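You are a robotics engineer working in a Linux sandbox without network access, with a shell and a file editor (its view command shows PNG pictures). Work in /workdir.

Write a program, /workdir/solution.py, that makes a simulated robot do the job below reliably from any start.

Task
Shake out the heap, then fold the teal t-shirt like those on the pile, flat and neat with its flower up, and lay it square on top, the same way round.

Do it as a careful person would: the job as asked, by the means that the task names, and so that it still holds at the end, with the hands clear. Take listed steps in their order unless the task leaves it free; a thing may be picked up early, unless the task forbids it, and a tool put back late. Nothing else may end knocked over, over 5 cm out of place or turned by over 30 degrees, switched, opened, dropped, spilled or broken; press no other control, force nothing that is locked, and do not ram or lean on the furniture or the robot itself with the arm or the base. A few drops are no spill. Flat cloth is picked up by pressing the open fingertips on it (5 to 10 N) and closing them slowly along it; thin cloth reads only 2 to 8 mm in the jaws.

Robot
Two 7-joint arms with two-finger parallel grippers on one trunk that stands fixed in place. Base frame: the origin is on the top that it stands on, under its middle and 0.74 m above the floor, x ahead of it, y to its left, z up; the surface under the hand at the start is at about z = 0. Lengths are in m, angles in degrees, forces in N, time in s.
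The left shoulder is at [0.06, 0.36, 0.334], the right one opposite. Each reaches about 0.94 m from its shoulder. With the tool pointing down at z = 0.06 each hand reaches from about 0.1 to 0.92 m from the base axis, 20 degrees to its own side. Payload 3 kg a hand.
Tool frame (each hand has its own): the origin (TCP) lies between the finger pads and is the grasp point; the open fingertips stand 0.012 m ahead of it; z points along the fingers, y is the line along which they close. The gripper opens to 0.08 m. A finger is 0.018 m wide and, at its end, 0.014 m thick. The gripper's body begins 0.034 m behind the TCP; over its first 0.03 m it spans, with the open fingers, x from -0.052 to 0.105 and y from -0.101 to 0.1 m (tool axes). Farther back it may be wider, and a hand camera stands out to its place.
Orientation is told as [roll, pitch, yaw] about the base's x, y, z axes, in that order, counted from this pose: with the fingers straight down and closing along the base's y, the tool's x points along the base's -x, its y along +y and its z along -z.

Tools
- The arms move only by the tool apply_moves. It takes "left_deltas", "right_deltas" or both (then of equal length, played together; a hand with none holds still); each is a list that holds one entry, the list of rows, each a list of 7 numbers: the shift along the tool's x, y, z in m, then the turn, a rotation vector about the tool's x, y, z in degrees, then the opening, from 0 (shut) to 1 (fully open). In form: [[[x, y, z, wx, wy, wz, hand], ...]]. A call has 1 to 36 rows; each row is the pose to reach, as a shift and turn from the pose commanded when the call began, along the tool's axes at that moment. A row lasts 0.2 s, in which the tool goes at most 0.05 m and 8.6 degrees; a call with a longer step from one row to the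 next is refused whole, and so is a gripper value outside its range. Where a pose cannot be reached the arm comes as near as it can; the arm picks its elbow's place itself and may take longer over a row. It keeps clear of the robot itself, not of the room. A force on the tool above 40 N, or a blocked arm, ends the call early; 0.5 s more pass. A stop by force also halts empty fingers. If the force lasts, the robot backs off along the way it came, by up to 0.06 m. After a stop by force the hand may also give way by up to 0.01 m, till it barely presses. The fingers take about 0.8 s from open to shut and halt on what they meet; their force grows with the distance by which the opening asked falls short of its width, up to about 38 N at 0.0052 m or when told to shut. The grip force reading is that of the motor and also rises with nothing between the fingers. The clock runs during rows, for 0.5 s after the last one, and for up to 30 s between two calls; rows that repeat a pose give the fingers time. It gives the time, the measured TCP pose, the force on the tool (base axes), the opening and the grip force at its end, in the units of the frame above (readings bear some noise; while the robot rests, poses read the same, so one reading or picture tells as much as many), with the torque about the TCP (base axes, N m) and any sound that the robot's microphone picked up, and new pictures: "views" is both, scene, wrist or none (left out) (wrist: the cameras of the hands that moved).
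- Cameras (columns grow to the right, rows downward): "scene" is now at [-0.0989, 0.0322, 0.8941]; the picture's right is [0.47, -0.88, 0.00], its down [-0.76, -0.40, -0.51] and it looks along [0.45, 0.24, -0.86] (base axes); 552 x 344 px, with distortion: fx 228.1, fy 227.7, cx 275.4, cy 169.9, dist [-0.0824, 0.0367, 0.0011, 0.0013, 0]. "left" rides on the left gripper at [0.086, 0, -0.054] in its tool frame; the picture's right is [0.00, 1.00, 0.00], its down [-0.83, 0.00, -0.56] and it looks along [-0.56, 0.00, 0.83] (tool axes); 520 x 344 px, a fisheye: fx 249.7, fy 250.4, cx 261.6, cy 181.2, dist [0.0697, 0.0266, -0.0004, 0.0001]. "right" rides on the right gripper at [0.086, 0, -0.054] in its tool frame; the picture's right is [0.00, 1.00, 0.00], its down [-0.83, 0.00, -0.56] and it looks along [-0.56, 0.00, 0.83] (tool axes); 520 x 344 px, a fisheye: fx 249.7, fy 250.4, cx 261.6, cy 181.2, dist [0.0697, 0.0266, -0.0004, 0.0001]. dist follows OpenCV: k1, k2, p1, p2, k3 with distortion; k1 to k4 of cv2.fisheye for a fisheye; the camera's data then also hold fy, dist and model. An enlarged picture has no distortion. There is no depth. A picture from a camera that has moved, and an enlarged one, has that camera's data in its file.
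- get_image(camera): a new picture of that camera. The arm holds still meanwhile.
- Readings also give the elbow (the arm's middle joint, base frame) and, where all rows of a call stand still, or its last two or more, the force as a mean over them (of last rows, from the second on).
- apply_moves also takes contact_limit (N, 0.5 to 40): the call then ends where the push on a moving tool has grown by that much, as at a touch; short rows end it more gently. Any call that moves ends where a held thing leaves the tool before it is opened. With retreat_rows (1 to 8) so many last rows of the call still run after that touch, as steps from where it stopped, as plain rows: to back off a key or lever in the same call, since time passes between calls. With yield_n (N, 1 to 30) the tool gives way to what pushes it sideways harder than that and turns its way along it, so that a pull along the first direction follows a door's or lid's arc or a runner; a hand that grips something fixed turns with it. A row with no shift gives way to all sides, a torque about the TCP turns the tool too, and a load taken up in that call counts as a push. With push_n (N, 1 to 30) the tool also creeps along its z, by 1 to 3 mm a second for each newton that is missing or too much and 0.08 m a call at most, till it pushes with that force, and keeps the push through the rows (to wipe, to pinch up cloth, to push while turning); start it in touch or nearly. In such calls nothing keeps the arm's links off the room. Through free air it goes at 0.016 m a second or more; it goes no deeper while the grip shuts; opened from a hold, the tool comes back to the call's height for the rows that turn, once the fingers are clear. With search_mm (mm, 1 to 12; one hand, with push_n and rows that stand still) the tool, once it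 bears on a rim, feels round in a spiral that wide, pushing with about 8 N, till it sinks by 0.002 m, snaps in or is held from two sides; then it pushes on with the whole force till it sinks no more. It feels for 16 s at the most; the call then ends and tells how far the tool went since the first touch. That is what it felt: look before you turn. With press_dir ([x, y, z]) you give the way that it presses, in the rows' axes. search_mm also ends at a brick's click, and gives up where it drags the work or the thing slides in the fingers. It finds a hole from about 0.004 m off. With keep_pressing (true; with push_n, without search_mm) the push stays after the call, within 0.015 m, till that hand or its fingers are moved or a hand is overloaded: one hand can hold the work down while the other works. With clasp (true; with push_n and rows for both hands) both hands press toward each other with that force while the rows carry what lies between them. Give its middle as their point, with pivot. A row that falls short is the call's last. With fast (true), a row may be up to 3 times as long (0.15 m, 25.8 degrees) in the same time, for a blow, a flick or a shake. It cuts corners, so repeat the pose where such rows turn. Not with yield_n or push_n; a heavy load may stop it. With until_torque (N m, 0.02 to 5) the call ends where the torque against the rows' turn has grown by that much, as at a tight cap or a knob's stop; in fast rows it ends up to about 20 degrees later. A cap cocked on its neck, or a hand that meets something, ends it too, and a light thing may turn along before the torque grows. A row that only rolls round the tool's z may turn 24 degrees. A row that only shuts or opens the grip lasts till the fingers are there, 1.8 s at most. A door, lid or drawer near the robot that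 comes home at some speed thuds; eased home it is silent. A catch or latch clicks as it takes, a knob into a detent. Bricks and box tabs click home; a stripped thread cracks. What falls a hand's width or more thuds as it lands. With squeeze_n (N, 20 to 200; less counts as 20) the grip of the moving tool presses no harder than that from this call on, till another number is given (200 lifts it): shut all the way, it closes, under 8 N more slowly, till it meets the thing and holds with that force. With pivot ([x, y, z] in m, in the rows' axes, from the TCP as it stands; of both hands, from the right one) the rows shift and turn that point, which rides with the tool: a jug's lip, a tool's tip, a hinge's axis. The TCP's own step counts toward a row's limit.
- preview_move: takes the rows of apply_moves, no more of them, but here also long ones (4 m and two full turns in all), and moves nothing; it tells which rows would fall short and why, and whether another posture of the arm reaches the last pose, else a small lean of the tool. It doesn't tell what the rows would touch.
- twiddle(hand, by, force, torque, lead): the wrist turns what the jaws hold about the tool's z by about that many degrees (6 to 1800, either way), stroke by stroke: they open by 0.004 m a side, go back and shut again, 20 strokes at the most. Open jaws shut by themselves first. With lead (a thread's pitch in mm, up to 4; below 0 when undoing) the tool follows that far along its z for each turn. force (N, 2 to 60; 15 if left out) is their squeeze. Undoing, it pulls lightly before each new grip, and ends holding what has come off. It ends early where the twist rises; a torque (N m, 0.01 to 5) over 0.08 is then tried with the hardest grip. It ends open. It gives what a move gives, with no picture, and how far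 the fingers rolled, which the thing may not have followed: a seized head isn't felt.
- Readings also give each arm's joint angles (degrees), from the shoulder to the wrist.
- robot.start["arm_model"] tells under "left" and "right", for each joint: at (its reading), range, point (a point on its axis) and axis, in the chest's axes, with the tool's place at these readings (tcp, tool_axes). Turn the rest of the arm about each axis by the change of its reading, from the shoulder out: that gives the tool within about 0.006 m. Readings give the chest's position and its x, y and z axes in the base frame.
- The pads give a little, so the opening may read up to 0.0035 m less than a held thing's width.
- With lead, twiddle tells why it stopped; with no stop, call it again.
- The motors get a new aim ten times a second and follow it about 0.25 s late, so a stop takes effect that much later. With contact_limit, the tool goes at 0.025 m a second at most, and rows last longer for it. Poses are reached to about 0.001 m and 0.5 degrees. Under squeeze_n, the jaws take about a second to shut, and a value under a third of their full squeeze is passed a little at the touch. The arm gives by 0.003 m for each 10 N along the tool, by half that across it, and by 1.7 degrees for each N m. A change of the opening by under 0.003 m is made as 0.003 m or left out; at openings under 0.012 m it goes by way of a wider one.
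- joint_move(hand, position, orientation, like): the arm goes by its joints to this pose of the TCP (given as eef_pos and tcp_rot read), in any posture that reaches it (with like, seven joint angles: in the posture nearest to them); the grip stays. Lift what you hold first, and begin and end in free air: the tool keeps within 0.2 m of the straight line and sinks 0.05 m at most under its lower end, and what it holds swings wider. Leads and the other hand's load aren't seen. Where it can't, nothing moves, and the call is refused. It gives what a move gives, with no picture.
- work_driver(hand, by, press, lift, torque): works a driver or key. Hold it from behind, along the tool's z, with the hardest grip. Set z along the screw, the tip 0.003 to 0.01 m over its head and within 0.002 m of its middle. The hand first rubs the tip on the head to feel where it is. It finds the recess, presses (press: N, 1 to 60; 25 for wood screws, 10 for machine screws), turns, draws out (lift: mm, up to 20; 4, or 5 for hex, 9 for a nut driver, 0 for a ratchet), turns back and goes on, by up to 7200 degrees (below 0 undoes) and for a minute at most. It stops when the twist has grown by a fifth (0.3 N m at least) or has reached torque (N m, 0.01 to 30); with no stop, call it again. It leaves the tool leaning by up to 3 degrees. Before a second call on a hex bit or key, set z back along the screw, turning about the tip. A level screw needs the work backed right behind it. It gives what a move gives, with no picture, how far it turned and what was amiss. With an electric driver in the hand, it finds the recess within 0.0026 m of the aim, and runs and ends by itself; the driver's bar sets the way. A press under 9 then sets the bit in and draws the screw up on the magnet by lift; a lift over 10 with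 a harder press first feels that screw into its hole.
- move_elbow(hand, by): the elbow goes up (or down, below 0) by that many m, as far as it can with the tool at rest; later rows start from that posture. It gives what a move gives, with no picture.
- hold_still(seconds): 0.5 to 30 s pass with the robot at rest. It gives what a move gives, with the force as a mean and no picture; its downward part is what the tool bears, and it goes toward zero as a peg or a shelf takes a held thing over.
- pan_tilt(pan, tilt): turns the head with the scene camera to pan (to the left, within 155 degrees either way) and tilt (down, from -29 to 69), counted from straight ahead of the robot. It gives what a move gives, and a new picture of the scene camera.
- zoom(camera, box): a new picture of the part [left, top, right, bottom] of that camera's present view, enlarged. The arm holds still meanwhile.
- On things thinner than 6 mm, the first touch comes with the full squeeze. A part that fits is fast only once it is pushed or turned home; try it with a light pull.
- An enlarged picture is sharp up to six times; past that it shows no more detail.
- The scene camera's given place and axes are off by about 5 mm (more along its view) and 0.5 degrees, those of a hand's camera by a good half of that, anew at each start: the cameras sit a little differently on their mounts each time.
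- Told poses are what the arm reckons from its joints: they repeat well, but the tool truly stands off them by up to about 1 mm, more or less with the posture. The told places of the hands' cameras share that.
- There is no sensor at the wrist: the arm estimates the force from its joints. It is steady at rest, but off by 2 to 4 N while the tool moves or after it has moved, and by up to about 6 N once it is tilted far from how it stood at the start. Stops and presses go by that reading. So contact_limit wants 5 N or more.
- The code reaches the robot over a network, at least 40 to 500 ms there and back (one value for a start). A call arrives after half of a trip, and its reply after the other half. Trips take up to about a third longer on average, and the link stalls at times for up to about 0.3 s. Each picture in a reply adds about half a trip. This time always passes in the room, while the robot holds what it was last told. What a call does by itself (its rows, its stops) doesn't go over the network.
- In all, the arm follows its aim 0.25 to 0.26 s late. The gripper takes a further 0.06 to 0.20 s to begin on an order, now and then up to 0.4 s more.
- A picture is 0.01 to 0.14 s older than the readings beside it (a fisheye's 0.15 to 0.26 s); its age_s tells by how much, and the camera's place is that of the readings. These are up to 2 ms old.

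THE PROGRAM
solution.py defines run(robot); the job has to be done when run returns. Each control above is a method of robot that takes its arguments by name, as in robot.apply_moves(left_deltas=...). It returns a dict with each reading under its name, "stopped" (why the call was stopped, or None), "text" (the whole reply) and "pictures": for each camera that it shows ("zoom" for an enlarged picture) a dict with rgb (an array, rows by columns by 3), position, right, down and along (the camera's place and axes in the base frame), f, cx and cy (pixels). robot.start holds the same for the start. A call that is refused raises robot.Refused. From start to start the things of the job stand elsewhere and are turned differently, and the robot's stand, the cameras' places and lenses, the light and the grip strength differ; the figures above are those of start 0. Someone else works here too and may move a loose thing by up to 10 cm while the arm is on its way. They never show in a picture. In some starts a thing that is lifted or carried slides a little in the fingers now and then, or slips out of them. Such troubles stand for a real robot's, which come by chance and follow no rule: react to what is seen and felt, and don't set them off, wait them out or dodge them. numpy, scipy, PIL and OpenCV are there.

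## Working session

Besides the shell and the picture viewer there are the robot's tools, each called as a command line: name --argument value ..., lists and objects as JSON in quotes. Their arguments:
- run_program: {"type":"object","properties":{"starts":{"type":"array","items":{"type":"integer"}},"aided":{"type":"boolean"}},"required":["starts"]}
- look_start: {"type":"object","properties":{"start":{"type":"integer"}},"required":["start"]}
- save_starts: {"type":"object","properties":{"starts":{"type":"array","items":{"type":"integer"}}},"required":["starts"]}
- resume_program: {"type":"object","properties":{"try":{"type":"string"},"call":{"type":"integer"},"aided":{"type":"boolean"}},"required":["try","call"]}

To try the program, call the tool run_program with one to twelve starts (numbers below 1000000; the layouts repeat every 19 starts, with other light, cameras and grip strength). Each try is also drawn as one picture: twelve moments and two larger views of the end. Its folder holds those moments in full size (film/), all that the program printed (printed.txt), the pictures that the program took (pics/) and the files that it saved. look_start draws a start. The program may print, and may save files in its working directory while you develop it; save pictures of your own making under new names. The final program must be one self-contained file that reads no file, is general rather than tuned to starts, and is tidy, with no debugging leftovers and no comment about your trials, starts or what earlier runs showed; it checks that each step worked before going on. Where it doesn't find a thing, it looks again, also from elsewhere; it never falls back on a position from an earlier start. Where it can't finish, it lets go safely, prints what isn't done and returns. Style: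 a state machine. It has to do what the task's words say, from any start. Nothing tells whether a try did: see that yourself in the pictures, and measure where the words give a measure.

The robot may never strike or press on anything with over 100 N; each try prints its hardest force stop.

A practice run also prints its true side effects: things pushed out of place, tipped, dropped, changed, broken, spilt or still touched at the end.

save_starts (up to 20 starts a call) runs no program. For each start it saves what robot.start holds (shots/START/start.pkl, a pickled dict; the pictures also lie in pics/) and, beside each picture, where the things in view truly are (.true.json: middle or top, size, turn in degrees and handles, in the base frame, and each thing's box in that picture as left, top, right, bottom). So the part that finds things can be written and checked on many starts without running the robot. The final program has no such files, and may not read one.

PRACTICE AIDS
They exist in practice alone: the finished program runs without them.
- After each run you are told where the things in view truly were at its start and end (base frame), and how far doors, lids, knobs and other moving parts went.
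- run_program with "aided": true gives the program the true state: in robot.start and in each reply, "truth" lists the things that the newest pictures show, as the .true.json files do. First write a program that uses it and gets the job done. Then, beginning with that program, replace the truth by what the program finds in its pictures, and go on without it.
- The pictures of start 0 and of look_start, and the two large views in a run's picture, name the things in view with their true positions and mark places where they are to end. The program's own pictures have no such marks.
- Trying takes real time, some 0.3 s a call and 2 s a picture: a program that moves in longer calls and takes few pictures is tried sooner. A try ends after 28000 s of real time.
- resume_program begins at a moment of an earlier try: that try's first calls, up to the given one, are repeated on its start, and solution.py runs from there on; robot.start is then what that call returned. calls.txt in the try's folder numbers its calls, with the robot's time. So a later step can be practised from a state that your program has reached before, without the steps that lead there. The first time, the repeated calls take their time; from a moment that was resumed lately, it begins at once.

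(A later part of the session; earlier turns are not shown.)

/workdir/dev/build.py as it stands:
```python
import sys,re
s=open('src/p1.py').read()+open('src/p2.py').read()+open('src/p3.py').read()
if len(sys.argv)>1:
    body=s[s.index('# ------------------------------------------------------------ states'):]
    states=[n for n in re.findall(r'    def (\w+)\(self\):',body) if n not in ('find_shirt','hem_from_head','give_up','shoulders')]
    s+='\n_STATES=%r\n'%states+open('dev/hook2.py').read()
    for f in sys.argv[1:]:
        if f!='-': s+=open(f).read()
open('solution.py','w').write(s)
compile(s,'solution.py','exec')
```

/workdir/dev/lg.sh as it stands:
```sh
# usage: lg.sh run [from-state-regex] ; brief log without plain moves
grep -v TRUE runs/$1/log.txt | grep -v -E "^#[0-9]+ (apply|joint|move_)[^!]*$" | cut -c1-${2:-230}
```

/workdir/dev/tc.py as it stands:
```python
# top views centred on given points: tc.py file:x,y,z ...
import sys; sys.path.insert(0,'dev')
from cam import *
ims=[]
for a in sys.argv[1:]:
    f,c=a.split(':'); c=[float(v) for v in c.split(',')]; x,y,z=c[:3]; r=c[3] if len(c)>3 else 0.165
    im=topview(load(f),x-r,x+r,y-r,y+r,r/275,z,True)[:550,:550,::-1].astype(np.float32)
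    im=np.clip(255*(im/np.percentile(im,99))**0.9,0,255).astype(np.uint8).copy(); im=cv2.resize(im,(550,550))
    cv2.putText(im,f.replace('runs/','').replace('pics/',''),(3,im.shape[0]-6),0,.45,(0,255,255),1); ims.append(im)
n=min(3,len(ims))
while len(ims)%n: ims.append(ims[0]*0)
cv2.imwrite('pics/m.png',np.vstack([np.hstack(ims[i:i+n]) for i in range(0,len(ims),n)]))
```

```bash
cd /workdir; for r in runs/032_* runs/033_*; do echo $r $(stat -c %y $r/log.txt | cut -c12-19) $(stat -c %y $r/film.png | cut -c12-19) $(grep -E "^#[0-9]+ .* w=" $r/log.txt | tail -1 | cut -c1-36); done; cat dev/stop2.py; nproc
```

```text
runs/032_start38 03:20:52 00:00:00 #9 apply n=6 t=13.6 w=24 | l 0.420 0
runs/032_start42 03:21:49 00:00:00 #15 apply n=6 t=21.5 w=35 | l 0.419
runs/032_start43 03:20:51 00:00:00 #8 apply n=6 t=14.6 w=25 | l 0.420 0
runs/032_start44 03:21:00 00:00:00 #9 apply n=8 t=18.0 w=32 | r 0.420 -
runs/032_start45 03:21:42 00:00:00 #9 apply n=7 t=15.0 w=20 | r 0.420 -
runs/032_start46 03:20:56 00:00:00 #10 apply n=6 t=15.4 w=27 | l 0.419
runs/032_start48 03:21:41 00:00:00 #10 apply n=7 t=18.1 w=26 | r 0.420
runs/032_start49 03:21:48 00:00:00 #10 apply n=6 t=16.5 w=25 | l 0.419
runs/032_start50 03:20:55 00:00:00 #9 apply n=7 t=15.0 w=27 | r 0.420 -
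runs/032_start53 03:21:08 00:00:00 #14 apply n=6 t=20.2 w=39 | l 0.420
runs/032_start54 03:21:44 00:00:00 #9 apply n=7 t=15.6 w=21 | r 0.419 -
runs/032_start55 03:21:31 00:00:00 #8 apply n=6 t=11.5 w=16 | l 0.420 0
runs/033_start38 03:48:42 00:00:00 #100 apply n=7 t=221.7 w=1362 | r 0.
runs/033_start42 03:48:24 00:00:00 #108 apply n=7 t=228.5 w=1343 | r 0.
runs/033_start44 03:51:11 00:00:00 #93 apply n=7 t=224.7 w=1506 | l 0.4
runs/033_start45 03:56:05 00:00:00 #133 apply n=7 t=320.8 w=1803 | r 0.
runs/033_start50 04:02:08 00:00:00 #153 apply n=10 t=380.9 w=2167 | r 0
runs/033_start53 03:52:29 00:00:00 #122 apply n=6 t=254.3 w=1586 | l 0.
_rec = Job.recover
def _stop(self):
    self.recovers = getattr(self, 'recovers', 0) + 1
    if self.recovers > 2 or self.rig.now['t'] > 200:
        self.rig.picture('scene')
        log('DEV STOP')
        return None
    return _rec(self)
_stop.__name__ = 'recover'
Job.recover = _stop
2
```

```bash
cd /workdir; python3 dev/build.py dev/stop2.py dev/trace.py
```

```text
(no output)
```

run_program --starts '[57,59,62,63,64,65]' --aided true

```text
start 57: the program ran to its end; ended at 207 s after 90 calls; force stops 0; side effects: none; picture: runs/041_start57/film.png
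truly, at the start (base frame, m): teal t-shirt middle [0.209, 0.113, 0.035], its own corners (two of the hem, then the upper outer ends) [[0.216, 0.157, 0.001], [0.236, 0.107, 0.002], [0.219, -0.002, 0.001], [0.151, 0.153, 0.001]], the middle of its top edge [0.208, 0.084, 0.056], 18% lying open; purple cloth middle [0.517, 0.684, 0.016], its own corners [[0.483, 0.796, 0.001], [0.429, 0.661, 0.013], [0.491, 0.526, 0.022], [0.628, 0.707, 0.001]], 37% lying open; folded teal t-shirt middle [0.163, 0.562, 0.031], turned -107.0 degrees; folded teal t-shirt middle [0.172, 0.563, 0.01], turned -110.0 degrees
truly, at the end (base frame, m): teal t-shirt middle [0.464, -0.025, 0.009], its own corners (two of the hem, then the upper outer ends) [[0.682, 0.034, 0.023], [0.68, -0.042, 0.023], [0.336, -0.1, 0.015], [0.385, -0.005, 0.011]], the middle of its top edge [0.268, -0.043, 0.002], 47% lying open
truly, parts that move: window handle turns from 0 (shut) to 90 (open) degrees: 0 at the start, 0 to 0 on the way, 0 at the end
fold_side: a side fold is not straight
The shirt lies folded on the pile.

start 59: the program ran to its end; ended at 248 s after 113 calls; force stops 0; side effects: tee is still touched; picture: runs/041_start59/film.png
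truly, at the start (base frame, m): teal t-shirt middle [0.209, 0.113, 0.035], its own corners (two of the hem, then the upper outer ends) [[0.216, 0.157, 0.001], [0.236, 0.107, 0.002], [0.219, -0.003, 0.001], [0.151, 0.153, 0.001]], the middle of its top edge [0.208, 0.083, 0.056], 18% lying open; folded teal t-shirt middle [0.226, 0.519, 0.031], turned -84.0 degrees; folded teal t-shirt middle [0.238, 0.527, 0.01], turned -87.0 degrees; purple cloth middle [0.518, 0.683, 0.016], its own corners [[0.483, 0.795, 0.001], [0.429, 0.661, 0.013], [0.491, 0.526, 0.022], [0.628, 0.707, 0.001]], 37% lying open
truly, at the end (base frame, m): teal t-shirt middle [0.214, 0.496, 0.055], its own corners (two of the hem, then the upper outer ends) [[0.309, 0.579, 0.063], [0.321, 0.48, 0.049], [0.216, 0.519, 0.046], [0.206, 0.576, 0.064]], the middle of its top edge [0.321, 0.513, 0.051], 24% lying open; folded teal t-shirt middle [0.226, 0.519, 0.031], turned -84.0 degrees; folded teal t-shirt middle [0.238, 0.527, 0.01], turned -87.0 degrees
truly, parts that move: window handle turns from 0 (shut) to 90 (open) degrees: 0 at the start, 0 to 0 on the way, 0 at the end
check_stack: the packet does not lie square on the pile
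The shirt lies folded on the pile.

start 62: the program ran to its end; ended at 281 s after 123 calls; force stops 0; side effects: none; picture: runs/041_start62/film.png
truly, at the start (base frame, m): teal t-shirt middle [0.209, 0.087, 0.035], its own corners (two of the hem, then the upper outer ends) [[0.202, 0.043, 0.001], [0.182, 0.093, 0.002], [0.199, 0.203, 0.001], [0.267, 0.047, 0.001]], the middle of its top edge [0.21, 0.117, 0.056], 18% lying open; folded teal t-shirt middle [0.259, 0.552, 0.031], turned -75.0 degrees; folded teal t-shirt middle [0.269, 0.564, 0.01], turned -77.0 degrees; purple cloth middle [0.518, 0.683, 0.016], its own corners [[0.483, 0.795, 0.001], [0.429, 0.661, 0.013], [0.491, 0.526, 0.022], [0.628, 0.707, 0.001]], 37% lying open
truly, at the end (base frame, m): teal t-shirt middle [0.253, 0.52, 0.054], its own corners (two of the hem, then the upper outer ends) [[0.348, 0.56, 0.052], [0.34, 0.48, 0.059], [0.299, 0.516, 0.046], [0.197, 0.568, 0.056]], the middle of its top edge [0.358, 0.55, 0.052], 27% lying open; folded teal t-shirt middle [0.259, 0.552, 0.031], turned -75.0 degrees; folded teal t-shirt middle [0.269, 0.564, 0.01], turned -77.0 degrees
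truly, parts that move: window handle turns from 0 (shut) to 90 (open) degrees: 0 at the start, 0 to 0 on the way, 0 at the end
check_stack: the packet does not lie square on the pile
The shirt lies folded on the pile.

start 63: the program ran to its end; ended at 362 s after 134 calls; force stops 0; side effects: none; picture: runs/041_start63/film.png
truly, at the start (base frame, m): teal t-shirt middle [0.212, -0.191, 0.032], its own corners (two of the hem, then the upper outer ends) [[0.133, -0.195, 0.001], [0.205, -0.186, 0.001], [0.261, -0.289, 0.001], [0.157, -0.114, 0.001]], the middle of its top edge [0.296, -0.213, 0.005], 20% lying open
truly, at the end (base frame, m): teal t-shirt middle [0.525, -0.16, 0.012], its own corners (two of the hem, then the upper outer ends) [[0.573, -0.128, 0.007], [0.59, -0.187, 0.009], [0.571, -0.145, 0.01], [0.577, -0.132, 0.007]], the middle of its top edge [0.643, -0.177, 0.002], 33% lying open; purple cloth middle [0.518, 0.383, 0.016], its own corners [[0.483, 0.495, 0.001], [0.429, 0.361, 0.013], [0.491, 0.226, 0.022], [0.628, 0.407, 0.001]], 37% lying open; folded teal t-shirt middle [0.205, 0.169, 0.031], turned -98.0 degrees; folded teal t-shirt middle [0.215, 0.165, 0.01], turned -101.0 degrees; window handle middle [0.779, -0.394, 0.587], turned to 0.0 degrees (shut 0.0, open 90.0)
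truly, parts that move: window handle turns from 0 (shut) to 90 (open) degrees: 0 at the start, 0 to 0 on the way, 0 at the end
check_packet: the packet is not of the pile's size
The shirt lies folded on the pile.

start 64: the program ran to its end; ended at 229 s after 98 calls; force stops 0; side effects: none; picture: runs/041_start64/film.png
truly, at the start (base frame, m): teal t-shirt middle [0.212, -0.191, 0.032], its own corners (two of the hem, then the upper outer ends) [[0.133, -0.195, 0.001], [0.205, -0.186, 0.001], [0.262, -0.289, 0.001], [0.157, -0.114, 0.001]], the middle of its top edge [0.296, -0.213, 0.005], 20% lying open
truly, at the end (base frame, m): teal t-shirt middle [0.467, -0.197, 0.005], its own corners (two of the hem, then the upper outer ends) [[0.682, -0.034, 0.002], [0.693, -0.323, 0.006], [0.364, -0.335, 0.001], [0.365, -0.022, 0.001]], the middle of its top edge [0.272, -0.217, 0.003], 89% lying open; purple cloth middle [0.517, 0.384, 0.016], its own corners [[0.483, 0.496, 0.001], [0.429, 0.361, 0.013], [0.491, 0.226, 0.022], [0.628, 0.407, 0.001]], 37% lying open; folded teal t-shirt middle [0.212, 0.151, 0.031], turned -72.0 degrees; folded teal t-shirt middle [0.221, 0.161, 0.01], turned -75.0 degrees
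truly, parts that move: window handle turns from 0 (shut) to 90 (open) degrees: 0 at the start, 0 to 0 on the way, 0 at the end
fold_side: there is no room to fold the side
The shirt lies folded on the pile.

start 65: the program ran to its end; ended at 333 s after 145 calls; force stops 0; side effects: none; picture: runs/041_start65/film.png
truly, at the start (base frame, m): teal t-shirt middle [0.106, 0.091, 0.032], its own corners (two of the hem, then the upper outer ends) [[0.185, 0.095, 0.001], [0.113, 0.086, 0.001], [0.057, 0.189, 0.001], [0.161, 0.014, 0.001]], the middle of its top edge [0.022, 0.113, 0.005], 21% lying open; purple cloth middle [0.418, 0.683, 0.016], its own corners [[0.383, 0.795, 0.001], [0.329, 0.661, 0.013], [0.391, 0.526, 0.022], [0.528, 0.707, 0.001]], 37% lying open; folded teal t-shirt middle [0.181, 0.567, 0.031], turned -86.0 degrees; folded teal t-shirt middle [0.193, 0.573, 0.01], turned -89.0 degrees
truly, at the end (base frame, m): teal t-shirt middle [0.375, -0.005, 0.008], its own corners (two of the hem, then the upper outer ends) [[0.594, 0.026, 0.017], [0.582, -0.065, 0.021], [0.258, -0.051, 0.018], [0.293, 0.042, 0.019]], the middle of its top edge [0.18, -0.008, 0.003], 51% lying open; window handle middle [0.679, -0.094, 0.587], turned to 0.0 degrees (shut 0.0, open 90.0)
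truly, parts that move: window handle turns from 0 (shut) to 90 (open) degrees: 0 at the start, 0 to 0 on the way, 0 at the end
spread_by_corners: a move was stopped (stopped in row 6 (right hand): the held thing left the tool; the commanded pose is now the measured one)
fold_half: a pinch came up empty
fold_half: a pinch came up empty
fold_half: a pinch came up empty
The shirt lies folded on the pile.
```

```bash
cd /workdir; for s in 57 59 62; do echo == $s; sh dev/lg.sh 041_start$s 260; done
```

```text
== 57
STATE survey after call 0 wall 0
   table_edges [0.75, 0.84]
   table_edges [0.75, 0.84]
   PILE [[[0.163, 0.562, 0.031], -107.0], [[0.172, 0.563, 0.01], -110.0]]
   PILE [[[0.163, 0.562, 0.031], -107.0], [[0.172, 0.563, 0.01], -110.0]]
   as_folded Frame([0.059, 0.597] -17deg 0.221x0.180) [0.122, 0.575] 40.934 0.036
   table_edges [0.65, 0.84]
   flower_height 0.03
   as_folded Frame([0.059, 0.597] -17deg 0.221x0.180) [0.122, 0.575] 40.934 0.036
STATE grab after call 10 wall 26
STATE hang after call 18 wall 130
STATE take_lowest after call 21 wall 244
   lowest_tip [0.485, 0.033, 0.453]
STATE pass_over after call 27 wall 413
STATE take_lowest after call 30 wall 568
   lowest_tip [0.487, -0.045, 0.34]
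STATE spread_by_corners after call 36 wall 806
   let_go {'left': [[0.29, 0.245, 0.033], 78.99, [-0.454, 0.013, -0.891]], 'right': [[0.29, -0.245, 0.033], -78.996, [-0.455, -0.013, -0.891]]}
STATE examine after call 42 wall 1077
   table_edges [0.745, 0.55]
   open_hem [None, None]
STATE spread_by_sleeves after call 45 wall 1087
   pinch {'left': [[0.48, 0.134, 0.012], 0.0, [0.0, 0.0, -1.0]], 'right': [[0.287, -0.215, 0.015], 0.0, [-0.5, 0.0, -0.866]]}
   let_go {'left': [[0.26, 0.205, 0.029], -3.442, [-0.482, 0.219, -0.849]], 'right': [[0.26, -0.205, 0.029], 3.409, [-0.482, -0.22, -0.848]]}
STATE examine after call 53 wall 1274
   table_edges [0.745, 0.545]
   open_hem ['Frame([0.517, -0.011] 172deg 0.316x0.315)', 0.07500000298023224]
STATE spread_by_hem after call 56 wall 1282
   pinch {'left': [[0.504, 0.129, 0.012], -3.687, [0.0, 0.0, -1.0]], 'right': [[0.487, -0.131, 0.012], -3.687, [0.0, 0.0, -1.0]]}
   let_go {'left': [[0.66, 0.13, 0.033], -5.533, [0.41, -0.394, -0.823]], 'right': [[0.66, -0.13, 0.028], -2.622, [0.419, -0.201, -0.885]]}
STATE check_flat after call 66 wall 1506
   as_body Frame([0.683, 0.003] -179deg 0.428x0.304) flower 0.0 area 0.128
STATE fold_side after call 69 wall 1515
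   pinch {'left': [[0.366, -0.176, 0.015], -177.779, [0.642, 0.025, -0.766]], 'right': [[0.657, -0.137, 0.014], -21.779, [0.318, -0.127, -0.94]]}
   let_go {'left': [[0.361, -0.04, 0.025], -177.779, [0.642, 0.025, -0.766]], 'right': [[0.654, -0.045, 0.025], -21.779, [0.318, -0.127, -0.94]]}
STATE fold_side after call 79 wall 1609
   pinch {'left': [[0.646, 0.146, 0.014], 14.221, [0.332, 0.084, -0.94]], 'right': [[0.353, 0.175, 0.015], 170.221, [0.633, -0.109, -0.766]]}
   let_go {'left': [[0.65, 0.045, 0.025], 14.221, [0.332, 0.084, -0.94]], 'right': [[0.359, 0.004, 0.025], 170.221, [0.633, -0.109, -0.766]]}
PRINT fold_side: a side fold is not straight
DEV STOP
PRINT The shirt lies folded on the pile.
== 59
STATE survey after call 0 wall 0
   table_edges [0.765, 0.845]
   table_edges [0.76, 0.835]
   PILE [[[0.226, 0.519, 0.031], -84.0], [[0.238, 0.527, 0.01], -87.0]]
   PILE [[[0.226, 0.519, 0.031], -84.0], [[0.238, 0.527, 0.01], -87.0]]
   as_folded Frame([0.122, 0.511] 5deg 0.215x0.178) [0.188, 0.516] 43.72 0.035
   table_edges [0.625, 0.835]
   flower_height 0.028
   as_folded Frame([0.122, 0.511] 5deg 0.215x0.178) [0.188, 0.516] 43.72 0.035
STATE grab after call 8 wall 20
   PILE [[[0.226, 0.519, 0.031], -84.0], [[0.238, 0.527, 0.01], -87.0]]
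   PILE [[[0.226, 0.519, 0.031], -84.0], [[0.238, 0.527, 0.01], -87.0]]
STATE hang after call 16 wall 76
STATE take_lowest after call 19 wall 188
   lowest_tip [0.379, -0.038, 0.459]
STATE pass_over after call 25 wall 346
STATE take_lowest after call 28 wall 441
   lowest_tip [0.531, -0.007, 0.356]
STATE spread_by_corners after call 34 wall 557
   let_go {'left': [[0.29, 0.237, 0.032], 79.111, [-0.44, 0.016, -0.898]], 'right': [[0.29, -0.237, 0.032], -79.108, [-0.44, -0.016, -0.898]]}
STATE examine after call 41 wall 902
   PILE [[[0.226, 0.519, 0.031], -84.0], [[0.238, 0.527, 0.01], -87.0]]
   table_edges [0.75, 0.45]
   open_hem [None, None]
STATE spread_by_sleeves after call 44 wall 913
   pinch {'left': [[0.289, 0.231, 0.015], 0.0, [-0.5, 0.0, -0.866]], 'right': [[0.534, -0.122, 0.012], 0.0, [0.0, 0.0, -1.0]]}
   let_go {'left': [[0.26, 0.205, 0.029], -3.361, [-0.482, 0.219, -0.848]], 'right': [[0.26, -0.205, 0.029], 3.633, [-0.482, -0.22, -0.848]]}
STATE examine after call 52 wall 1176
   PILE [[[0.226, 0.519, 0.031], -84.0], [[0.238, 0.527, 0.01], -87.0]]
   table_edges [0.75, 0.45]
   open_hem ['Frame([0.539, -0.01] 178deg 0.320x0.315)', 0.06700000166893005]
STATE spread_by_hem after call 55 wall 1184
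   pinch {'left': [[0.524, 0.121, 0.012], -2.123, [0.0, 0.0, -1.0]], 'right': [[0.514, -0.139, 0.012], -2.123, [0.0, 0.0, -1.0]]}
   let_go {'left': [[0.665, 0.131, 0.028], 2.622, [0.419, 0.201, -0.885]], 'right': [[0.665, -0.131, 0.033], 5.533, [0.41, 0.394, -0.823]]}
STATE check_flat after call 65 wall 1400
   PILE [[[0.226, 0.519, 0.031], -84.0], [[0.238, 0.527, 0.01], -87.0]]
   as_body Frame([0.69, 0.016] -178deg 0.426x0.305) flower 0.0 area 0.132
STATE fold_side after call 68 wall 1408
   pinch {'left': [[0.375, -0.184, 0.015], -178.138, [0.642, 0.021, -0.766]], 'right': [[0.662, -0.124, 0.014], -22.138, [0.317, -0.129, -0.94]]}
   let_go {'left': [[0.369, -0.001, 0.025], -178.138, [0.642, 0.021, -0.766]], 'right': [[0.659, -0.03, 0.025], -22.138, [0.317, -0.129, -0.94]]}
STATE fold_side after call 78 wall 1534
   pinch {'left': [[0.653, 0.144, 0.014], 13.862, [0.332, 0.082, -0.94]], 'right': [[0.363, 0.185, 0.014], 25.862, [0.308, 0.149, -0.94]]}
   let_go {'left': [[0.655, 0.071, 0.025], 13.862, [0.332, 0.082, -0.94]], 'right': [[0.369, 0.023, 0.025], 25.862, [0.308, 0.149, -0.94]]}
STATE fold_half after call 88 wall 1647
   pinch {'left': [[0.281, 0.041, 0.016], -88.138, [0.087, 0.003, -0.996]], 'right': [[0.285, -0.062, 0.019], -58.138, [-0.321, 0.633, -0.704]]}
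   let_go {'left': [[0.56, 0.046, 0.036], -88.026, [0.342, 0.003, -0.94]], 'right': [[0.563, -0.057, 0.036], -52.655, [0.074, 0.633, -0.771]]}
STATE check_packet after call 96 wall 1783
   PILE [[[0.226, 0.519, 0.031], -84.0], [[0.238, 0.527, 0.01], -87.0]]
   as_folded Frame([0.407, -0.029] 9deg 0.210x0.178) [0.477, -0.035] 40.167 0.032
   PILE [[[0.226, 0.519, 0.031], -84.0], [[0.238, 0.527, 0.01], -87.0]]
   as_folded Frame([0.122, 0.511] 6deg 0.215x0.178) [0.187, 0.517] 45.113 0.035
   as_folded Frame([0.122, 0.511] 6deg 0.215x0.178) [0.187, 0.517] 45.113 0.035
STATE tow after call 102 wall 1795
   draw 1 [[[0.392, 0.096], -13], [[0.377, 0.162], -25], [[0.374, 0.225], -36], [[0.376, 0.284], -44], [[0.377, 0.339], -50], [[0.375, 0.389], -52], [[0.363, 0.434], -51], [[0.341, 0.473], -47], [[0.307, 0.506], -39], [[0.26, 0.533], -29], [[0.204, 0.553], -18
   pinch {'left': [[0.415, 0.034, 0.02], 54.401, [-0.332, -0.632, -0.7]]}
   let_go {'left': [[0.15, 0.567, 0.072], 45.828, [-0.422, -0.576, -0.7]]}
STATE check_stack after call 109 wall 1939
   PILE [[[0.226, 0.519, 0.031], -84.0], [[0.238, 0.527, 0.01], -87.0]]
   STACK Frame([0.122, 0.484] 13deg 0.210x0.178) goal Frame([0.13, 0.512] 6deg 0.210x0.178) misfit 0.027
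   goal Frame([0.13, 0.512] 6deg 0.210x0.178) packet Frame([0.122, 0.484] 13deg 0.210x0.178) spin 7.1 misfit 0.027 pulls []
   STACK Frame([0.122, 0.484] 13deg 0.210x0.178) goal Frame([0.13, 0.512] 6deg 0.210x0.178) misfit 0.027
PRINT check_stack: the packet does not lie square on the pile
   PILE [[[0.226, 0.519, 0.031], -84.0], [[0.238, 0.527, 0.01], -87.0]]
DEV STOP
PRINT The shirt lies folded on the pile.
== 62
STATE survey after call 0 wall 0
   table_edges [0.75, 0.845]
   table_edges [0.75, 0.845]
   PILE [[[0.259, 0.552, 0.031], -75.0], [[0.269, 0.564, 0.01], -77.0]]
   PILE [[[0.259, 0.552, 0.031], -75.0], [[0.269, 0.564, 0.01], -77.0]]
   as_folded Frame([0.15, 0.525] 16deg 0.218x0.180) [0.215, 0.543] 47.425 0.036
   table_edges [0.64, 0.84]
   flower_height 0.033
   as_folded Frame([0.15, 0.525] 16deg 0.218x0.180) [0.215, 0.543] 47.425 0.036
STATE grab after call 9 wall 23
   PILE [[[0.259, 0.552, 0.031], -75.0], [[0.269, 0.564, 0.01], -77.0]]
   PILE [[[0.259, 0.552, 0.031], -75.0], [[0.269, 0.564, 0.01], -77.0]]
STATE hang after call 17 wall 122
STATE take_lowest after call 20 wall 231
   lowest_tip [0.423, -0.045, 0.403]
STATE pass_over after call 26 wall 334
STATE take_lowest after call 29 wall 436
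   lowest_tip [0.47, -0.103, 0.398]
STATE pass_over after call 35 wall 530
STATE take_lowest after call 38 wall 744
   lowest_tip [0.487, 0.084, 0.348]
STATE spread_by_corners after call 44 wall 961
   let_go {'left': [[0.29, 0.241, 0.033], 79.053, [-0.448, 0.015, -0.894]], 'right': [[0.29, -0.241, 0.033], -79.059, [-0.447, -0.015, -0.894]]}
STATE examine after call 51 wall 1094
   table_edges [0.745, None]
   open_hem [None, None]
STATE spread_by_sleeves after call 54 wall 1102
   pinch {'left': [[0.53, 0.077, 0.012], 0.0, [0.0, 0.0, -1.0]], 'right': [[0.288, -0.223, 0.015], 0.0, [-0.5, 0.0, -0.866]]}
   let_go {'left': [[0.26, 0.205, 0.029], -3.729, [-0.483, 0.22, -0.848]], 'right': [[0.26, -0.205, 0.029], 3.542, [-0.482, -0.22, -0.848]]}
STATE examine after call 62 wall 1334
   table_edges [0.745, None]
   open_hem ['Frame([0.541, 0.026] -172deg 0.339x0.309)', 0.09399999678134918]
STATE spread_by_hem after call 65 wall 1343
   pinch {'left': [[0.515, 0.15, 0.012], 4.075, [0.0, 0.0, -1.0]], 'right': [[0.533, -0.098, 0.012], 4.075, [0.0, 0.0, -1.0]]}
   let_go {'left': [[0.66, 0.124, 0.026], 1.225, [0.283, 0.146, -0.948]], 'right': [[0.66, -0.124, 0.033], 19.692, [0.55, -0.139, -0.824]]}
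STATE check_flat after call 75 wall 1585
   as_body Frame([0.679, -0.007] -178deg 0.421x0.310) flower 0.0 area 0.129
STATE fold_side after call 78 wall 1594
   pinch {'left': [[0.376, -0.198, 0.015], -175.846, [0.641, 0.047, -0.766]], 'right': [[0.659, -0.144, 0.014], -19.846, [0.322, -0.116, -0.94]]}
   let_go {'left': [[0.366, -0.059, 0.025], -175.846, [0.641, 0.047, -0.766]], 'right': [[0.653, -0.059, 0.025], -19.846, [0.322, -0.116, -0.94]]}
   PILE [[[0.259, 0.552, 0.031], -75.0], [[0.269, 0.564, 0.01], -77.0]]
STATE fold_side after call 88 wall 1707
   pinch {'left': [[0.638, 0.143, 0.014], 16.154, [0.329, 0.095, -0.94]], 'right': [[0.349, 0.169, 0.015], 172.154, [0.637, -0.088, -0.766]]}
   let_go {'left': [[0.647, 0.025, 0.025], 16.154, [0.329, 0.095, -0.94]], 'right': [[0.364, -0.031, 0.025], 172.154, [0.637, -0.088, -0.766]]}
   PILE [[[0.259, 0.552, 0.031], -75.0], [[0.269, 0.564, 0.01], -77.0]]
STATE fold_half after call 98 wall 1820
   pinch {'left': [[0.265, 0.006, 0.016], -85.846, [0.087, 0.006, -0.996]], 'right': [[0.283, -0.115, 0.019], -55.846, [-0.346, 0.62, -0.704]]}
   let_go {'left': [[0.565, 0.037, 0.036], -85.597, [0.342, 0.006, -0.94]], 'right': [[0.573, -0.084, 0.036], -50.162, [0.053, 0.62, -0.783]]}
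STATE check_packet after call 106 wall 1945
   PILE [[[0.259, 0.552, 0.031], -75.0], [[0.269, 0.564, 0.01], -77.0]]
   as_folded Frame([0.392, -0.066] 13deg 0.208x0.194) [0.458, -0.054] 26.973 0.036
   PILE [[[0.259, 0.552, 0.031], -75.0], [[0.269, 0.564, 0.01], -77.0]]
   as_folded Frame([0.152, 0.525] 16deg 0.218x0.181) [0.216, 0.544] 45.504 0.036
   as_folded Frame([0.152, 0.525] 16deg 0.218x0.181) [0.216, 0.544] 45.504 0.036
STATE tow after call 112 wall 1957
   draw 1 [[[0.369, 0.088], -14], [[0.361, 0.164], -27], [[0.364, 0.238], -39], [[0.374, 0.309], -48], [[0.383, 0.373], -53], [[0.386, 0.431], -55], [[0.379, 0.482], -54], [[0.36, 0.524], -49], [[0.327, 0.557], -41], [[0.279, 0.581], -29], [[0.22, 0.597], -16]
   pinch {'left': [[0.387, 0.017, 0.02], 58.329, [-0.16, -0.489, -0.858]]}
   let_go {'left': [[0.162, 0.604, 0.072], 53.899, [-0.197, -0.475, -0.858]]}
STATE check_stack after call 119 wall 2306
   PILE [[[0.259, 0.552, 0.031], -75.0], [[0.269, 0.564, 0.01], -77.0]]
   STACK Frame([0.159, 0.506] 12deg 0.208x0.194) goal Frame([0.161, 0.527] 16deg 0.208x0.194) misfit 0.034
   goal Frame([0.161, 0.527] 16deg 0.208x0.194) packet Frame([0.159, 0.506] 12deg 0.208x0.194) spin -3.6 misfit 0.034 pulls []
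   STACK Frame([0.159, 0.506] 12deg 0.208x0.194) goal Frame([0.161, 0.527] 16deg 0.208x0.194) misfit 0.034
PRINT check_stack: the packet does not lie square on the pile
   PILE [[[0.259, 0.552, 0.031], -75.0], [[0.269, 0.564, 0.01], -77.0]]
DEV STOP
PRINT The shirt lies folded on the pile.
```

```bash
cd /workdir; for s in 63 64 65; do echo == $s; sh dev/lg.sh 041_start$s 260; done
```

```text
== 63
STATE survey after call 0 wall 0
   table_edges [0.75, 0.535]
   table_edges [0.745, 0.535]
   PILE [[[0.205, 0.169, 0.031], -98.0], [[0.215, 0.165, 0.01], -101.0]]
   PILE [[[0.205, 0.169, 0.031], -98.0], [[0.215, 0.165, 0.01], -101.0]]
   as_folded Frame([0.094, 0.186] -8deg 0.221x0.183) [0.161, 0.177] 41.452 0.037
   table_edges [0.47, 0.54]
   flower_height 0.034
   as_folded Frame([0.094, 0.186] -8deg 0.221x0.183) [0.161, 0.177] 41.452 0.037
STATE grab after call 8 wall 26
   PILE [[[0.205, 0.169, 0.031], -98.0], [[0.215, 0.165, 0.01], -101.0]]
STATE hang after call 18 wall 118
STATE take_lowest after call 21 wall 256
   lowest_tip [0.438, -0.107, 0.436]
STATE pass_over after call 27 wall 425
STATE take_lowest after call 30 wall 664
   lowest_tip [0.399, -0.118, 0.345]
STATE spread_by_corners after call 36 wall 872
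   let_go {'left': [[0.29, 0.016, 0.026], 54.403, [-0.208, 0.0, -0.978]], 'right': [[0.29, -0.47, 0.03], -76.747, [-0.321, 0.354, -0.878]]}
STATE examine after call 42 wall 1080
   PILE [[[0.205, 0.169, 0.031], -98.0], [[0.215, 0.165, 0.01], -101.0]]
   PILE [[[0.205, 0.169, 0.031], -98.0], [[0.215, 0.165, 0.01], -101.0]]
   table_edges [0.75, None]
   open_hem [None, None]
STATE spread_by_sleeves after call 48 wall 1100
   pinch {'left': [[0.551, -0.11, 0.012], 0.0, [0.0, 0.0, -1.0]], 'right': [[0.285, -0.449, 0.015], 0.0, [-0.643, 0.0, -0.766]]}
   let_go {'left': [[0.26, 0.016, 0.025], 0.001, [-0.208, 0.0, -0.978]], 'right': [[0.26, -0.394, 0.029], -4.93, [-0.642, 0.222, -0.734]]}
STATE examine after call 56 wall 1358
   PILE [[[0.205, 0.169, 0.031], -98.0], [[0.215, 0.165, 0.01], -101.0]]
   table_edges [0.75, None]
   open_hem ['Frame([0.552, -0.148] -171deg 0.365x0.316)', 0.08100000023841858]
STATE spread_by_hem after call 59 wall 1369
   pinch {'left': [[0.522, -0.02, 0.012], 5.134, [0.0, 0.0, -1.0]], 'right': [[0.545, -0.277, 0.012], 5.134, [0.0, 0.0, -1.0]]}
   let_go {'left': [[0.665, -0.02, 0.025], -0.0, [0.423, -0.0, -0.906]], 'right': [[0.665, -0.279, 0.033], 5.533, [0.41, 0.394, -0.823]]}
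STATE check_flat after call 69 wall 1597
   PILE [[[0.205, 0.169, 0.031], -98.0], [[0.215, 0.165, 0.01], -101.0]]
   as_body Frame([0.693, -0.14] -175deg 0.434x0.308) flower 38.133 area 0.133
STATE turn_over after call 72 wall 1609
   pinch {'left': [[0.337, 0.013, 0.013], 0.0, [-0.174, 0.0, -0.985]], 'right': [[0.341, -0.314, 0.014], 30.0, [-0.296, -0.171, -0.94]]}
   let_go {'left': [[0.584, -0.33, 0.032], -86.172, [0.369, -0.294, -0.882]], 'right': [[0.256, -0.33, 0.031], 15.523, [-0.542, 0.115, -0.833]]}
   PILE [[[0.205, 0.169, 0.031], -98.0], [[0.215, 0.165, 0.01], -101.0]]
STATE spread_by_hem after call 84 wall 1858
   pinch {'left': [[0.316, -0.051, 0.015], 84.066, [-0.066, -0.639, -0.766]], 'right': [[0.571, -0.077, 0.014], 84.066, [0.035, 0.34, -0.94]]}
   let_go {'left': [[0.665, -0.021, 0.025], -0.0, [0.423, -0.0, -0.906]], 'right': [[0.665, -0.277, 0.026], -1.225, [0.283, -0.146, -0.948]]}
STATE check_flat after call 95 wall 2256
   PILE [[[0.205, 0.169, 0.031], -98.0], [[0.215, 0.165, 0.01], -101.0]]
   as_body Frame([0.685, -0.169] 178deg 0.420x0.304) flower 0.0 area 0.128
STATE fold_side after call 98 wall 2267
   pinch {'left': [[0.358, -0.348, 0.014], -3.608, [0.341, -0.022, -0.94]], 'right': [[0.646, -0.31, 0.014], -27.608, [0.303, -0.158, -0.94]]}
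   let_go {'left': [[0.37, -0.151, 0.025], -3.608, [0.341, -0.022, -0.94]], 'right': [[0.652, -0.213, 0.025], -27.608, [0.303, -0.158, -0.94]]}
   PILE [[[0.205, 0.169, 0.031], -98.0], [[0.215, 0.165, 0.01], -101.0]]
STATE fold_side after call 108 wall 2374
   pinch {'left': [[0.664, -0.018, 0.014], -3.608, [0.341, -0.022, -0.94]], 'right': [[0.382, 0.036, 0.014], 8.392, [0.338, 0.05, -0.94]]}
   let_go {'left': [[0.657, -0.127, 0.025], -3.608, [0.341, -0.022, -0.94]], 'right': [[0.372, -0.134, 0.025], 8.392, [0.338, 0.05, -0.94]]}
   PILE [[[0.205, 0.169, 0.031], -98.0], [[0.215, 0.165, 0.01], -101.0]]
STATE fold_half after call 122 wall 2566
   pinch {'left': [[0.308, -0.066, 0.016], -108.608, [0.083, -0.028, -0.996]], 'right': [[0.294, -0.246, 0.019], -48.608, [-0.274, 0.425, -0.863]]}
   let_go {'left': [[0.586, -0.08, 0.036], -109.667, [0.338, -0.028, -0.941]], 'right': [[0.575, -0.26, 0.036], -42.503, [0.194, 0.425, -0.884]]}
STATE check_packet after call 130 wall 2750
   PILE [[[0.205, 0.169, 0.031], -98.0], [[0.215, 0.165, 0.01], -101.0]]
   as_folded Frame([0.418, -0.158] -1deg 0.232x0.218) [0.515, -0.174] 34.137 0.046
PRINT check_packet: the packet is not of the pile's size
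   PILE [[[0.205, 0.169, 0.031], -98.0], [[0.215, 0.165, 0.01], -101.0]]
DEV STOP
PRINT The shirt lies folded on the pile.
== 64
STATE survey after call 0 wall 0
   table_edges [0.74, 0.535]
   table_edges [0.74, 0.535]
   PILE [[[0.212, 0.151, 0.031], -72.0], [[0.221, 0.161, 0.01], -75.0]]
   PILE [[[0.212, 0.151, 0.031], -72.0], [[0.221, 0.161, 0.01], -75.0]]
   as_folded Frame([0.107, 0.116] 19deg 0.218x0.182) [0.169, 0.138] 48.153 0.036
   table_edges [0.475, 0.545]
   flower_height 0.03
   as_folded Frame([0.107, 0.116] 19deg 0.218x0.182) [0.169, 0.138] 48.153 0.036
STATE grab after call 8 wall 22
   PILE [[[0.212, 0.151, 0.031], -72.0], [[0.221, 0.161, 0.01], -75.0]]
STATE hang after call 17 wall 89
STATE take_lowest after call 20 wall 210
   lowest_tip [0.409, -0.121, 0.437]
STATE pass_over after call 26 wall 320
STATE take_lowest after call 29 wall 456
   lowest_tip [0.433, -0.142, 0.347]
STATE spread_by_corners after call 35 wall 614
   let_go {'left': [[0.29, -0.02, 0.029], 77.606, [-0.288, -0.288, -0.914]], 'right': [[0.29, -0.503, 0.032], -76.03, [-0.394, 0.299, -0.869]]}
STATE examine after call 42 wall 1007
   PILE [[[0.212, 0.151, 0.031], -72.0], [[0.221, 0.161, 0.01], -75.0]]
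   PILE [[[0.212, 0.151, 0.031], -72.0], [[0.221, 0.161, 0.01], -75.0]]
   table_edges [0.74, None]
   open_hem [None, None]
STATE spread_by_sleeves after call 48 wall 1026
   pinch {'left': [[0.409, -0.236, 0.012], 0.0, [0.0, 0.0, -1.0]], 'right': [[0.29, -0.49, 0.015], 0.0, [-0.5, 0.0, -0.866]]}
   let_go {'left': [[0.26, -0.02, 0.025], 0.097, [-0.208, 0.0, -0.978]], 'right': [[0.26, -0.35, 0.026], -2.412, [-0.66, 0.109, -0.743]]}
STATE examine after call 56 wall 1306
   PILE [[[0.212, 0.151, 0.031], -72.0], [[0.221, 0.161, 0.01], -75.0]]
   table_edges [0.74, None]
   open_hem [None, None]
STATE spread_by_sleeves after call 59 wall 1313
   pinch {'left': [[0.264, 0.002, 0.013], -30.0, [-0.15, 0.087, -0.985]], 'right': [[0.555, -0.22, 0.012], 0.0, [0.0, 0.0, -1.0]]}
   let_go {'left': [[0.26, -0.02, 0.025], -29.473, [-0.208, 0.0, -0.978]], 'right': [[0.26, -0.43, 0.028], -3.404, [-0.65, 0.161, -0.743]]}
STATE examine after call 67 wall 1554
   PILE [[[0.212, 0.151, 0.031], -72.0], [[0.221, 0.161, 0.01], -75.0]]
   PILE [[[0.212, 0.151, 0.031], -72.0], [[0.221, 0.161, 0.01], -75.0]]
   table_edges [0.74, None]
   open_hem [None, None]
STATE spread_by_sleeves after call 73 wall 1569
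   pinch {'left': [[0.488, -0.215, 0.012], 0.0, [0.0, 0.0, -1.0]], 'right': [[0.258, -0.43, 0.015], 0.0, [-0.643, 0.0, -0.766]]}
   let_go {'left': [[0.26, -0.02, 0.025], -0.203, [0.0, 0.0, -1.0]], 'right': [[0.26, -0.385, 0.025], -1.476, [-0.7, 0.064, -0.711]]}
STATE examine after call 81 wall 1777
   PILE [[[0.212, 0.151, 0.031], -72.0], [[0.221, 0.161, 0.01], -75.0]]
   table_edges [0.74, None]
   open_hem ['Frame([0.486, -0.238] 170deg 0.296x0.291)', 0.07599999755620956]
STATE spread_by_hem after call 84 wall 1784
   pinch {'left': [[0.496, -0.113, 0.012], -17.464, [0.0, 0.0, -1.0]], 'right': [[0.42, -0.354, 0.014], -17.464, [-0.326, 0.103, -0.94]]}
   let_go {'left': [[0.655, -0.058, 0.025], -0.147, [0.437, -0.011, -0.899]], 'right': [[0.655, -0.312, 0.033], 5.533, [0.41, 0.394, -0.823]]}
STATE check_flat after call 94 wall 1929
   PILE [[[0.212, 0.151, 0.031], -72.0], [[0.221, 0.161, 0.01], -75.0]]
   as_body Frame([0.683, -0.172] -174deg 0.428x0.303) flower 0.0 area 0.128
STATE fold_side after call 97 wall 1937
PRINT fold_side: there is no room to fold the side
   PILE [[[0.212, 0.151, 0.031], -72.0], [[0.221, 0.161, 0.01], -75.0]]
DEV STOP
PRINT The shirt lies folded on the pile.
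== 65
STATE survey after call 0 wall 0
   table_edges [0.64, 0.845]
   table_edges [0.645, 0.85]
   PILE [[[0.181, 0.567, 0.031], -86.0], [[0.193, 0.573, 0.01], -89.0]]
   PILE [[[0.181, 0.567, 0.031], -86.0], [[0.193, 0.573, 0.01], -89.0]]
   as_folded Frame([0.071, 0.563] 4deg 0.222x0.183) [0.138, 0.569] 39.87 0.037
   table_edges [0.64, 0.845]
   flower_height 0.034
   as_folded Frame([0.071, 0.563] 4deg 0.222x0.183) [0.138, 0.569] 39.87 0.037
STATE grab after call 10 wall 29
STATE hang after call 18 wall 99
STATE take_lowest after call 21 wall 243
   lowest_tip [0.433, 0.031, 0.459]
STATE pass_over after call 27 wall 414
STATE take_lowest after call 30 wall 645
   lowest_tip [0.389, -0.016, 0.348]
STATE spread_by_corners after call 36 wall 949
#37 apply n=7 t=72.3 w=999 | l 0.403 0.178 0.490 F 0.7 -0.8 -2.9 w 0.0024 q 1 -34 5 135 46 86 79 | r 0.408 -0.180 0.438 F 0.0 -0.1 3.1 w 0.0000 q 5 -32 1 141 49 80 73 !! stopped in row 6 (right hand): the held thing left the tool; the commanded pose is now the
PRINT spread_by_corners: a move was stopped (stopped in row 6 (right hand): the held thing left the tool; the commanded pose is now the measured one)
STATE recover after call 37 wall 999
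STATE hang after call 39 wall 1035
STATE take_lowest after call 42 wall 1105
   lowest_tip [0.386, -0.036, 0.185]
STATE pass_over after call 48 wall 1189
STATE take_lowest after call 51 wall 1269
   lowest_tip [0.318, 0.06, 0.324]
STATE spread_by_corners after call 57 wall 1327
   let_go {'left': [[0.25, 0.253, 0.032], 79.482, [-0.428, 0.039, -0.903]], 'right': [[0.25, -0.253, 0.032], -79.486, [-0.428, -0.039, -0.903]]}
STATE examine after call 63 wall 1439
   table_edges [0.65, None]
   open_hem [None, None]
STATE spread_by_sleeves after call 66 wall 1449
   pinch {'left': [[0.229, 0.22, 0.015], -30.0, [-0.557, 0.321, -0.766]], 'right': [[0.501, -0.118, 0.012], 0.0, [0.0, 0.0, -1.0]]}
   let_go {'left': [[0.22, 0.205, 0.025], -30.082, [-0.523, 0.317, -0.791]], 'right': [[0.22, -0.205, 0.032], 5.415, [-0.522, -0.317, -0.792]]}
STATE examine after call 74 wall 1642
   table_edges [0.645, None]
   open_hem ['Frame([0.5, -0.048] 171deg 0.351x0.315)', 0.09399999678134918]
STATE spread_by_hem after call 77 wall 1652
   pinch {'left': [[0.499, 0.082, 0.012], -6.879, [0.0, 0.0, -1.0]], 'right': [[0.468, -0.176, 0.013], -6.879, [-0.172, 0.021, -0.985]]}
   let_go {'left': [[0.57, 0.13, 0.033], -5.956, [0.441, -0.392, -0.808]], 'right': [[0.57, -0.13, 0.029], -2.824, [0.451, -0.2, -0.87]]}
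STATE check_flat after call 88 wall 1846
   as_body Frame([0.598, -0.007] 179deg 0.430x0.311) flower 0.0 area 0.134
STATE fold_side after call 91 wall 1855
   pinch {'left': [[0.268, -0.193, 0.013], -13.635, [0.169, -0.041, -0.985]], 'right': [[0.548, -0.156, 0.014], -13.635, [0.332, -0.081, -0.94]]}
   let_go {'left': [[0.273, -0.003, 0.025], -13.635, [0.169, -0.041, -0.985]], 'right': [[0.551, -0.044, 0.025], -13.635, [0.332, -0.081, -0.94]]}
STATE fold_side after call 101 wall 1956
   pinch {'left': [[0.556, 0.142, 0.014], 10.365, [0.336, 0.062, -0.94]], 'right': [[0.278, 0.185, 0.013], 178.365, [0.174, -0.005, -0.985]]}
#102 apply n=15 t=231.1 w=1962 | l 0.522 0.161 0.107 F 0.1 0.8 1.1 w 0.0353 q -10 17 28 140 -63 18 86 | r 0.289 0.106 0.120 F -0.5 -1.5 0.9 w 0.0353 q 30 19 34 133 -36 35 -59 !! right hand out of reach, approached as far as the arm can: row 13 (row 13: the arm
   let_go {'left': [[0.553, 0.036, 0.025], 10.365, [0.336, 0.062, -0.94]], 'right': [[0.274, 0.02, 0.025], 178.365, [0.174, -0.005, -0.985]]}
STATE fold_half after call 114 wall 2265
   pinch {'left': [[0.188, 0.06, 0.018], -121.635, [0.207, 0.176, -0.962]], 'right': [[0.185, -0.068, 0.019], -61.635, [-0.282, 0.651, -0.704]]}
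   let_go {'left': [[0.2, 0.054, 0.016], -121.349, [0.207, 0.178, -0.962]], 'right': [[0.199, -0.066, 0.021], -61.719, [-0.279, 0.649, -0.708]]}
PRINT fold_half: a pinch came up empty
STATE fold_half after call 122 wall 2355
   pinch {'left': [[0.192, 0.06, 0.018], -106.635, [0.155, 0.224, -0.962]], 'right': [[0.185, -0.068, 0.019], -61.635, [-0.282, 0.651, -0.704]]}
   let_go {'left': [[0.204, 0.057, 0.017], -106.509, [0.159, 0.221, -0.962]], 'right': [[0.197, -0.067, 0.026], -61.54, [-0.286, 0.65, -0.704]]}
PRINT fold_half: a pinch came up empty
STATE fold_half after call 133 wall 2466
   pinch {'left': [[0.201, 0.063, 0.018], -106.635, [0.155, 0.224, -0.962]], 'right': [[0.185, -0.066, 0.019], -61.635, [-0.282, 0.651, -0.704]]}
   let_go {'left': [[0.212, 0.06, 0.017], -106.657, [0.156, 0.221, -0.963]], 'right': [[0.198, -0.064, 0.024], -61.678, [-0.28, 0.652, -0.705]]}
PRINT fold_half: a pinch came up empty
DEV STOP
PRINT The shirt lies folded on the pile.
```

```bash
cd /workdir; cat dev/sf.py; for s in 57 59 62 63 64 65; do echo $s; ls runs/041_start$s/pics | grep png | tail -14 | tr '\n' ' '; echo; done
```

```text
# side-fold errors: sf.py run flat after1 after2 pilewidth far left
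import sys; sys.path.insert(0,'dev')
from cam import load, topview
exec(open('src/p1.py').read()+open('src/p2.py').read())
def pat(run,f):
    import glob
    pic=load(glob.glob(f'runs/{run}/pics/{f}_*.png')[0]); ps=patches(pic,0.006,Frame(np.array([0.1,0.]),AHEAD[:2],0.64,1.3)); return min([p for p in ps if p.area>0.05],key=lambda p:-p.area)
def show(run,fs,w):
    P=[pat(run,f) for f in fs]; sh=as_body(P[0],[-1,0],0.2)
    us,vs=sh.local(P[0].edge); n=vs[us>sh.length-0.025]; n=(n.min()+n.max())/2; sh.along=unit(sh.point(sh.length,n)-sh.origin)
    U=np.array([0.03,0.1,0.17,0.24,0.28,0.32,0.36,0.385])
    print(run,'L %.3f'%sh.length,'crease %.3f'%(w/2))
    for p,name in zip(P,('flat','one ','two ')):
        S=np.array([p.sides(sh,u) for u in U]); print('  ',name,'first',np.round(1000*S[:,1]).astype(int),'second',np.round(-1000*S[:,0]).astype(int))
if __name__=='__main__':
    show(sys.argv[1],sys.argv[2].split(','),float(sys.argv[3]))
57
027_zoom.png 028_left.png 029_left.png 031_zoom.png 039_zoom.png 040_right.png 041_right.png 043_zoom.png 056_right.png 071_right.png 088_right.png 100_right.png 113_right.png 115_scene.png 
59
037_right.png 038_right.png 040_zoom.png 054_right.png 069_right.png 086_right.png 099_left.png 111_left.png 117_left.png 117_right.png 124_right.png 127_left.png 139_left.png 141_scene.png 
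62
048_left.png 050_left.png 051_zoom.png 065_left.png 080_left.png 097_left.png 109_right.png 121_right.png 127_left.png 127_right.png 134_right.png 138_left.png 149_left.png 151_scene.png 
63
041_left.png 043_zoom.png 056_right.png 060_right.png 076_right.png 093_right.png 108_right.png 125_right.png 137_right.png 153_right.png 159_left.png 159_right.png 166_right.png 168_scene.png 
64
027_right.png 028_zoom.png 036_zoom.png 037_left.png 039_left.png 040_zoom.png 054_right.png 058_right.png 073_right.png 087_right.png 091_right.png 105_right.png 121_right.png 123_scene.png 
65
056_right.png 058_zoom.png 065_zoom.png 066_left.png 068_left.png 069_zoom.png 082_left.png 097_left.png 114_left.png 126_right.png 141_right.png 154_right.png 166_right.png 177_scene.png 
```

```bash
cd /workdir; a=runs/041_start57/pics; b=runs/041_start59/pics; python3 dev/tc.py $a/088_right.png:0.47,0,0.006,0.28 $a/100_right.png:0.47,0,0.006,0.28 $a/113_right.png:0.47,0,0.006,0.28 $b/086_right.png:0.47,0,0.006,0.28 $b/099_left.png:0.47,0,0.006,0.28 $b/111_left.png:0.47,0,0.006,0.28; cp pics/m.png pics/m1.png;  a=runs/041_start62/pics; b=runs/041_start63/pics; python3 dev/tc.py $a/097_left.png:0.47,0,0.006,0.28 $a/109_right.png:0.47,0,0.006,0.28 $a/121_right.png:0.47,0,0.006,0.28 $b/125_right.png:0.47,-0.16,0.006,0.28 $b/137_right.png:0.47,-0.16,0.006,0.28 $b/153_right.png:0.47,-0.16,0.006,0.28
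```

```text
(no output)
```

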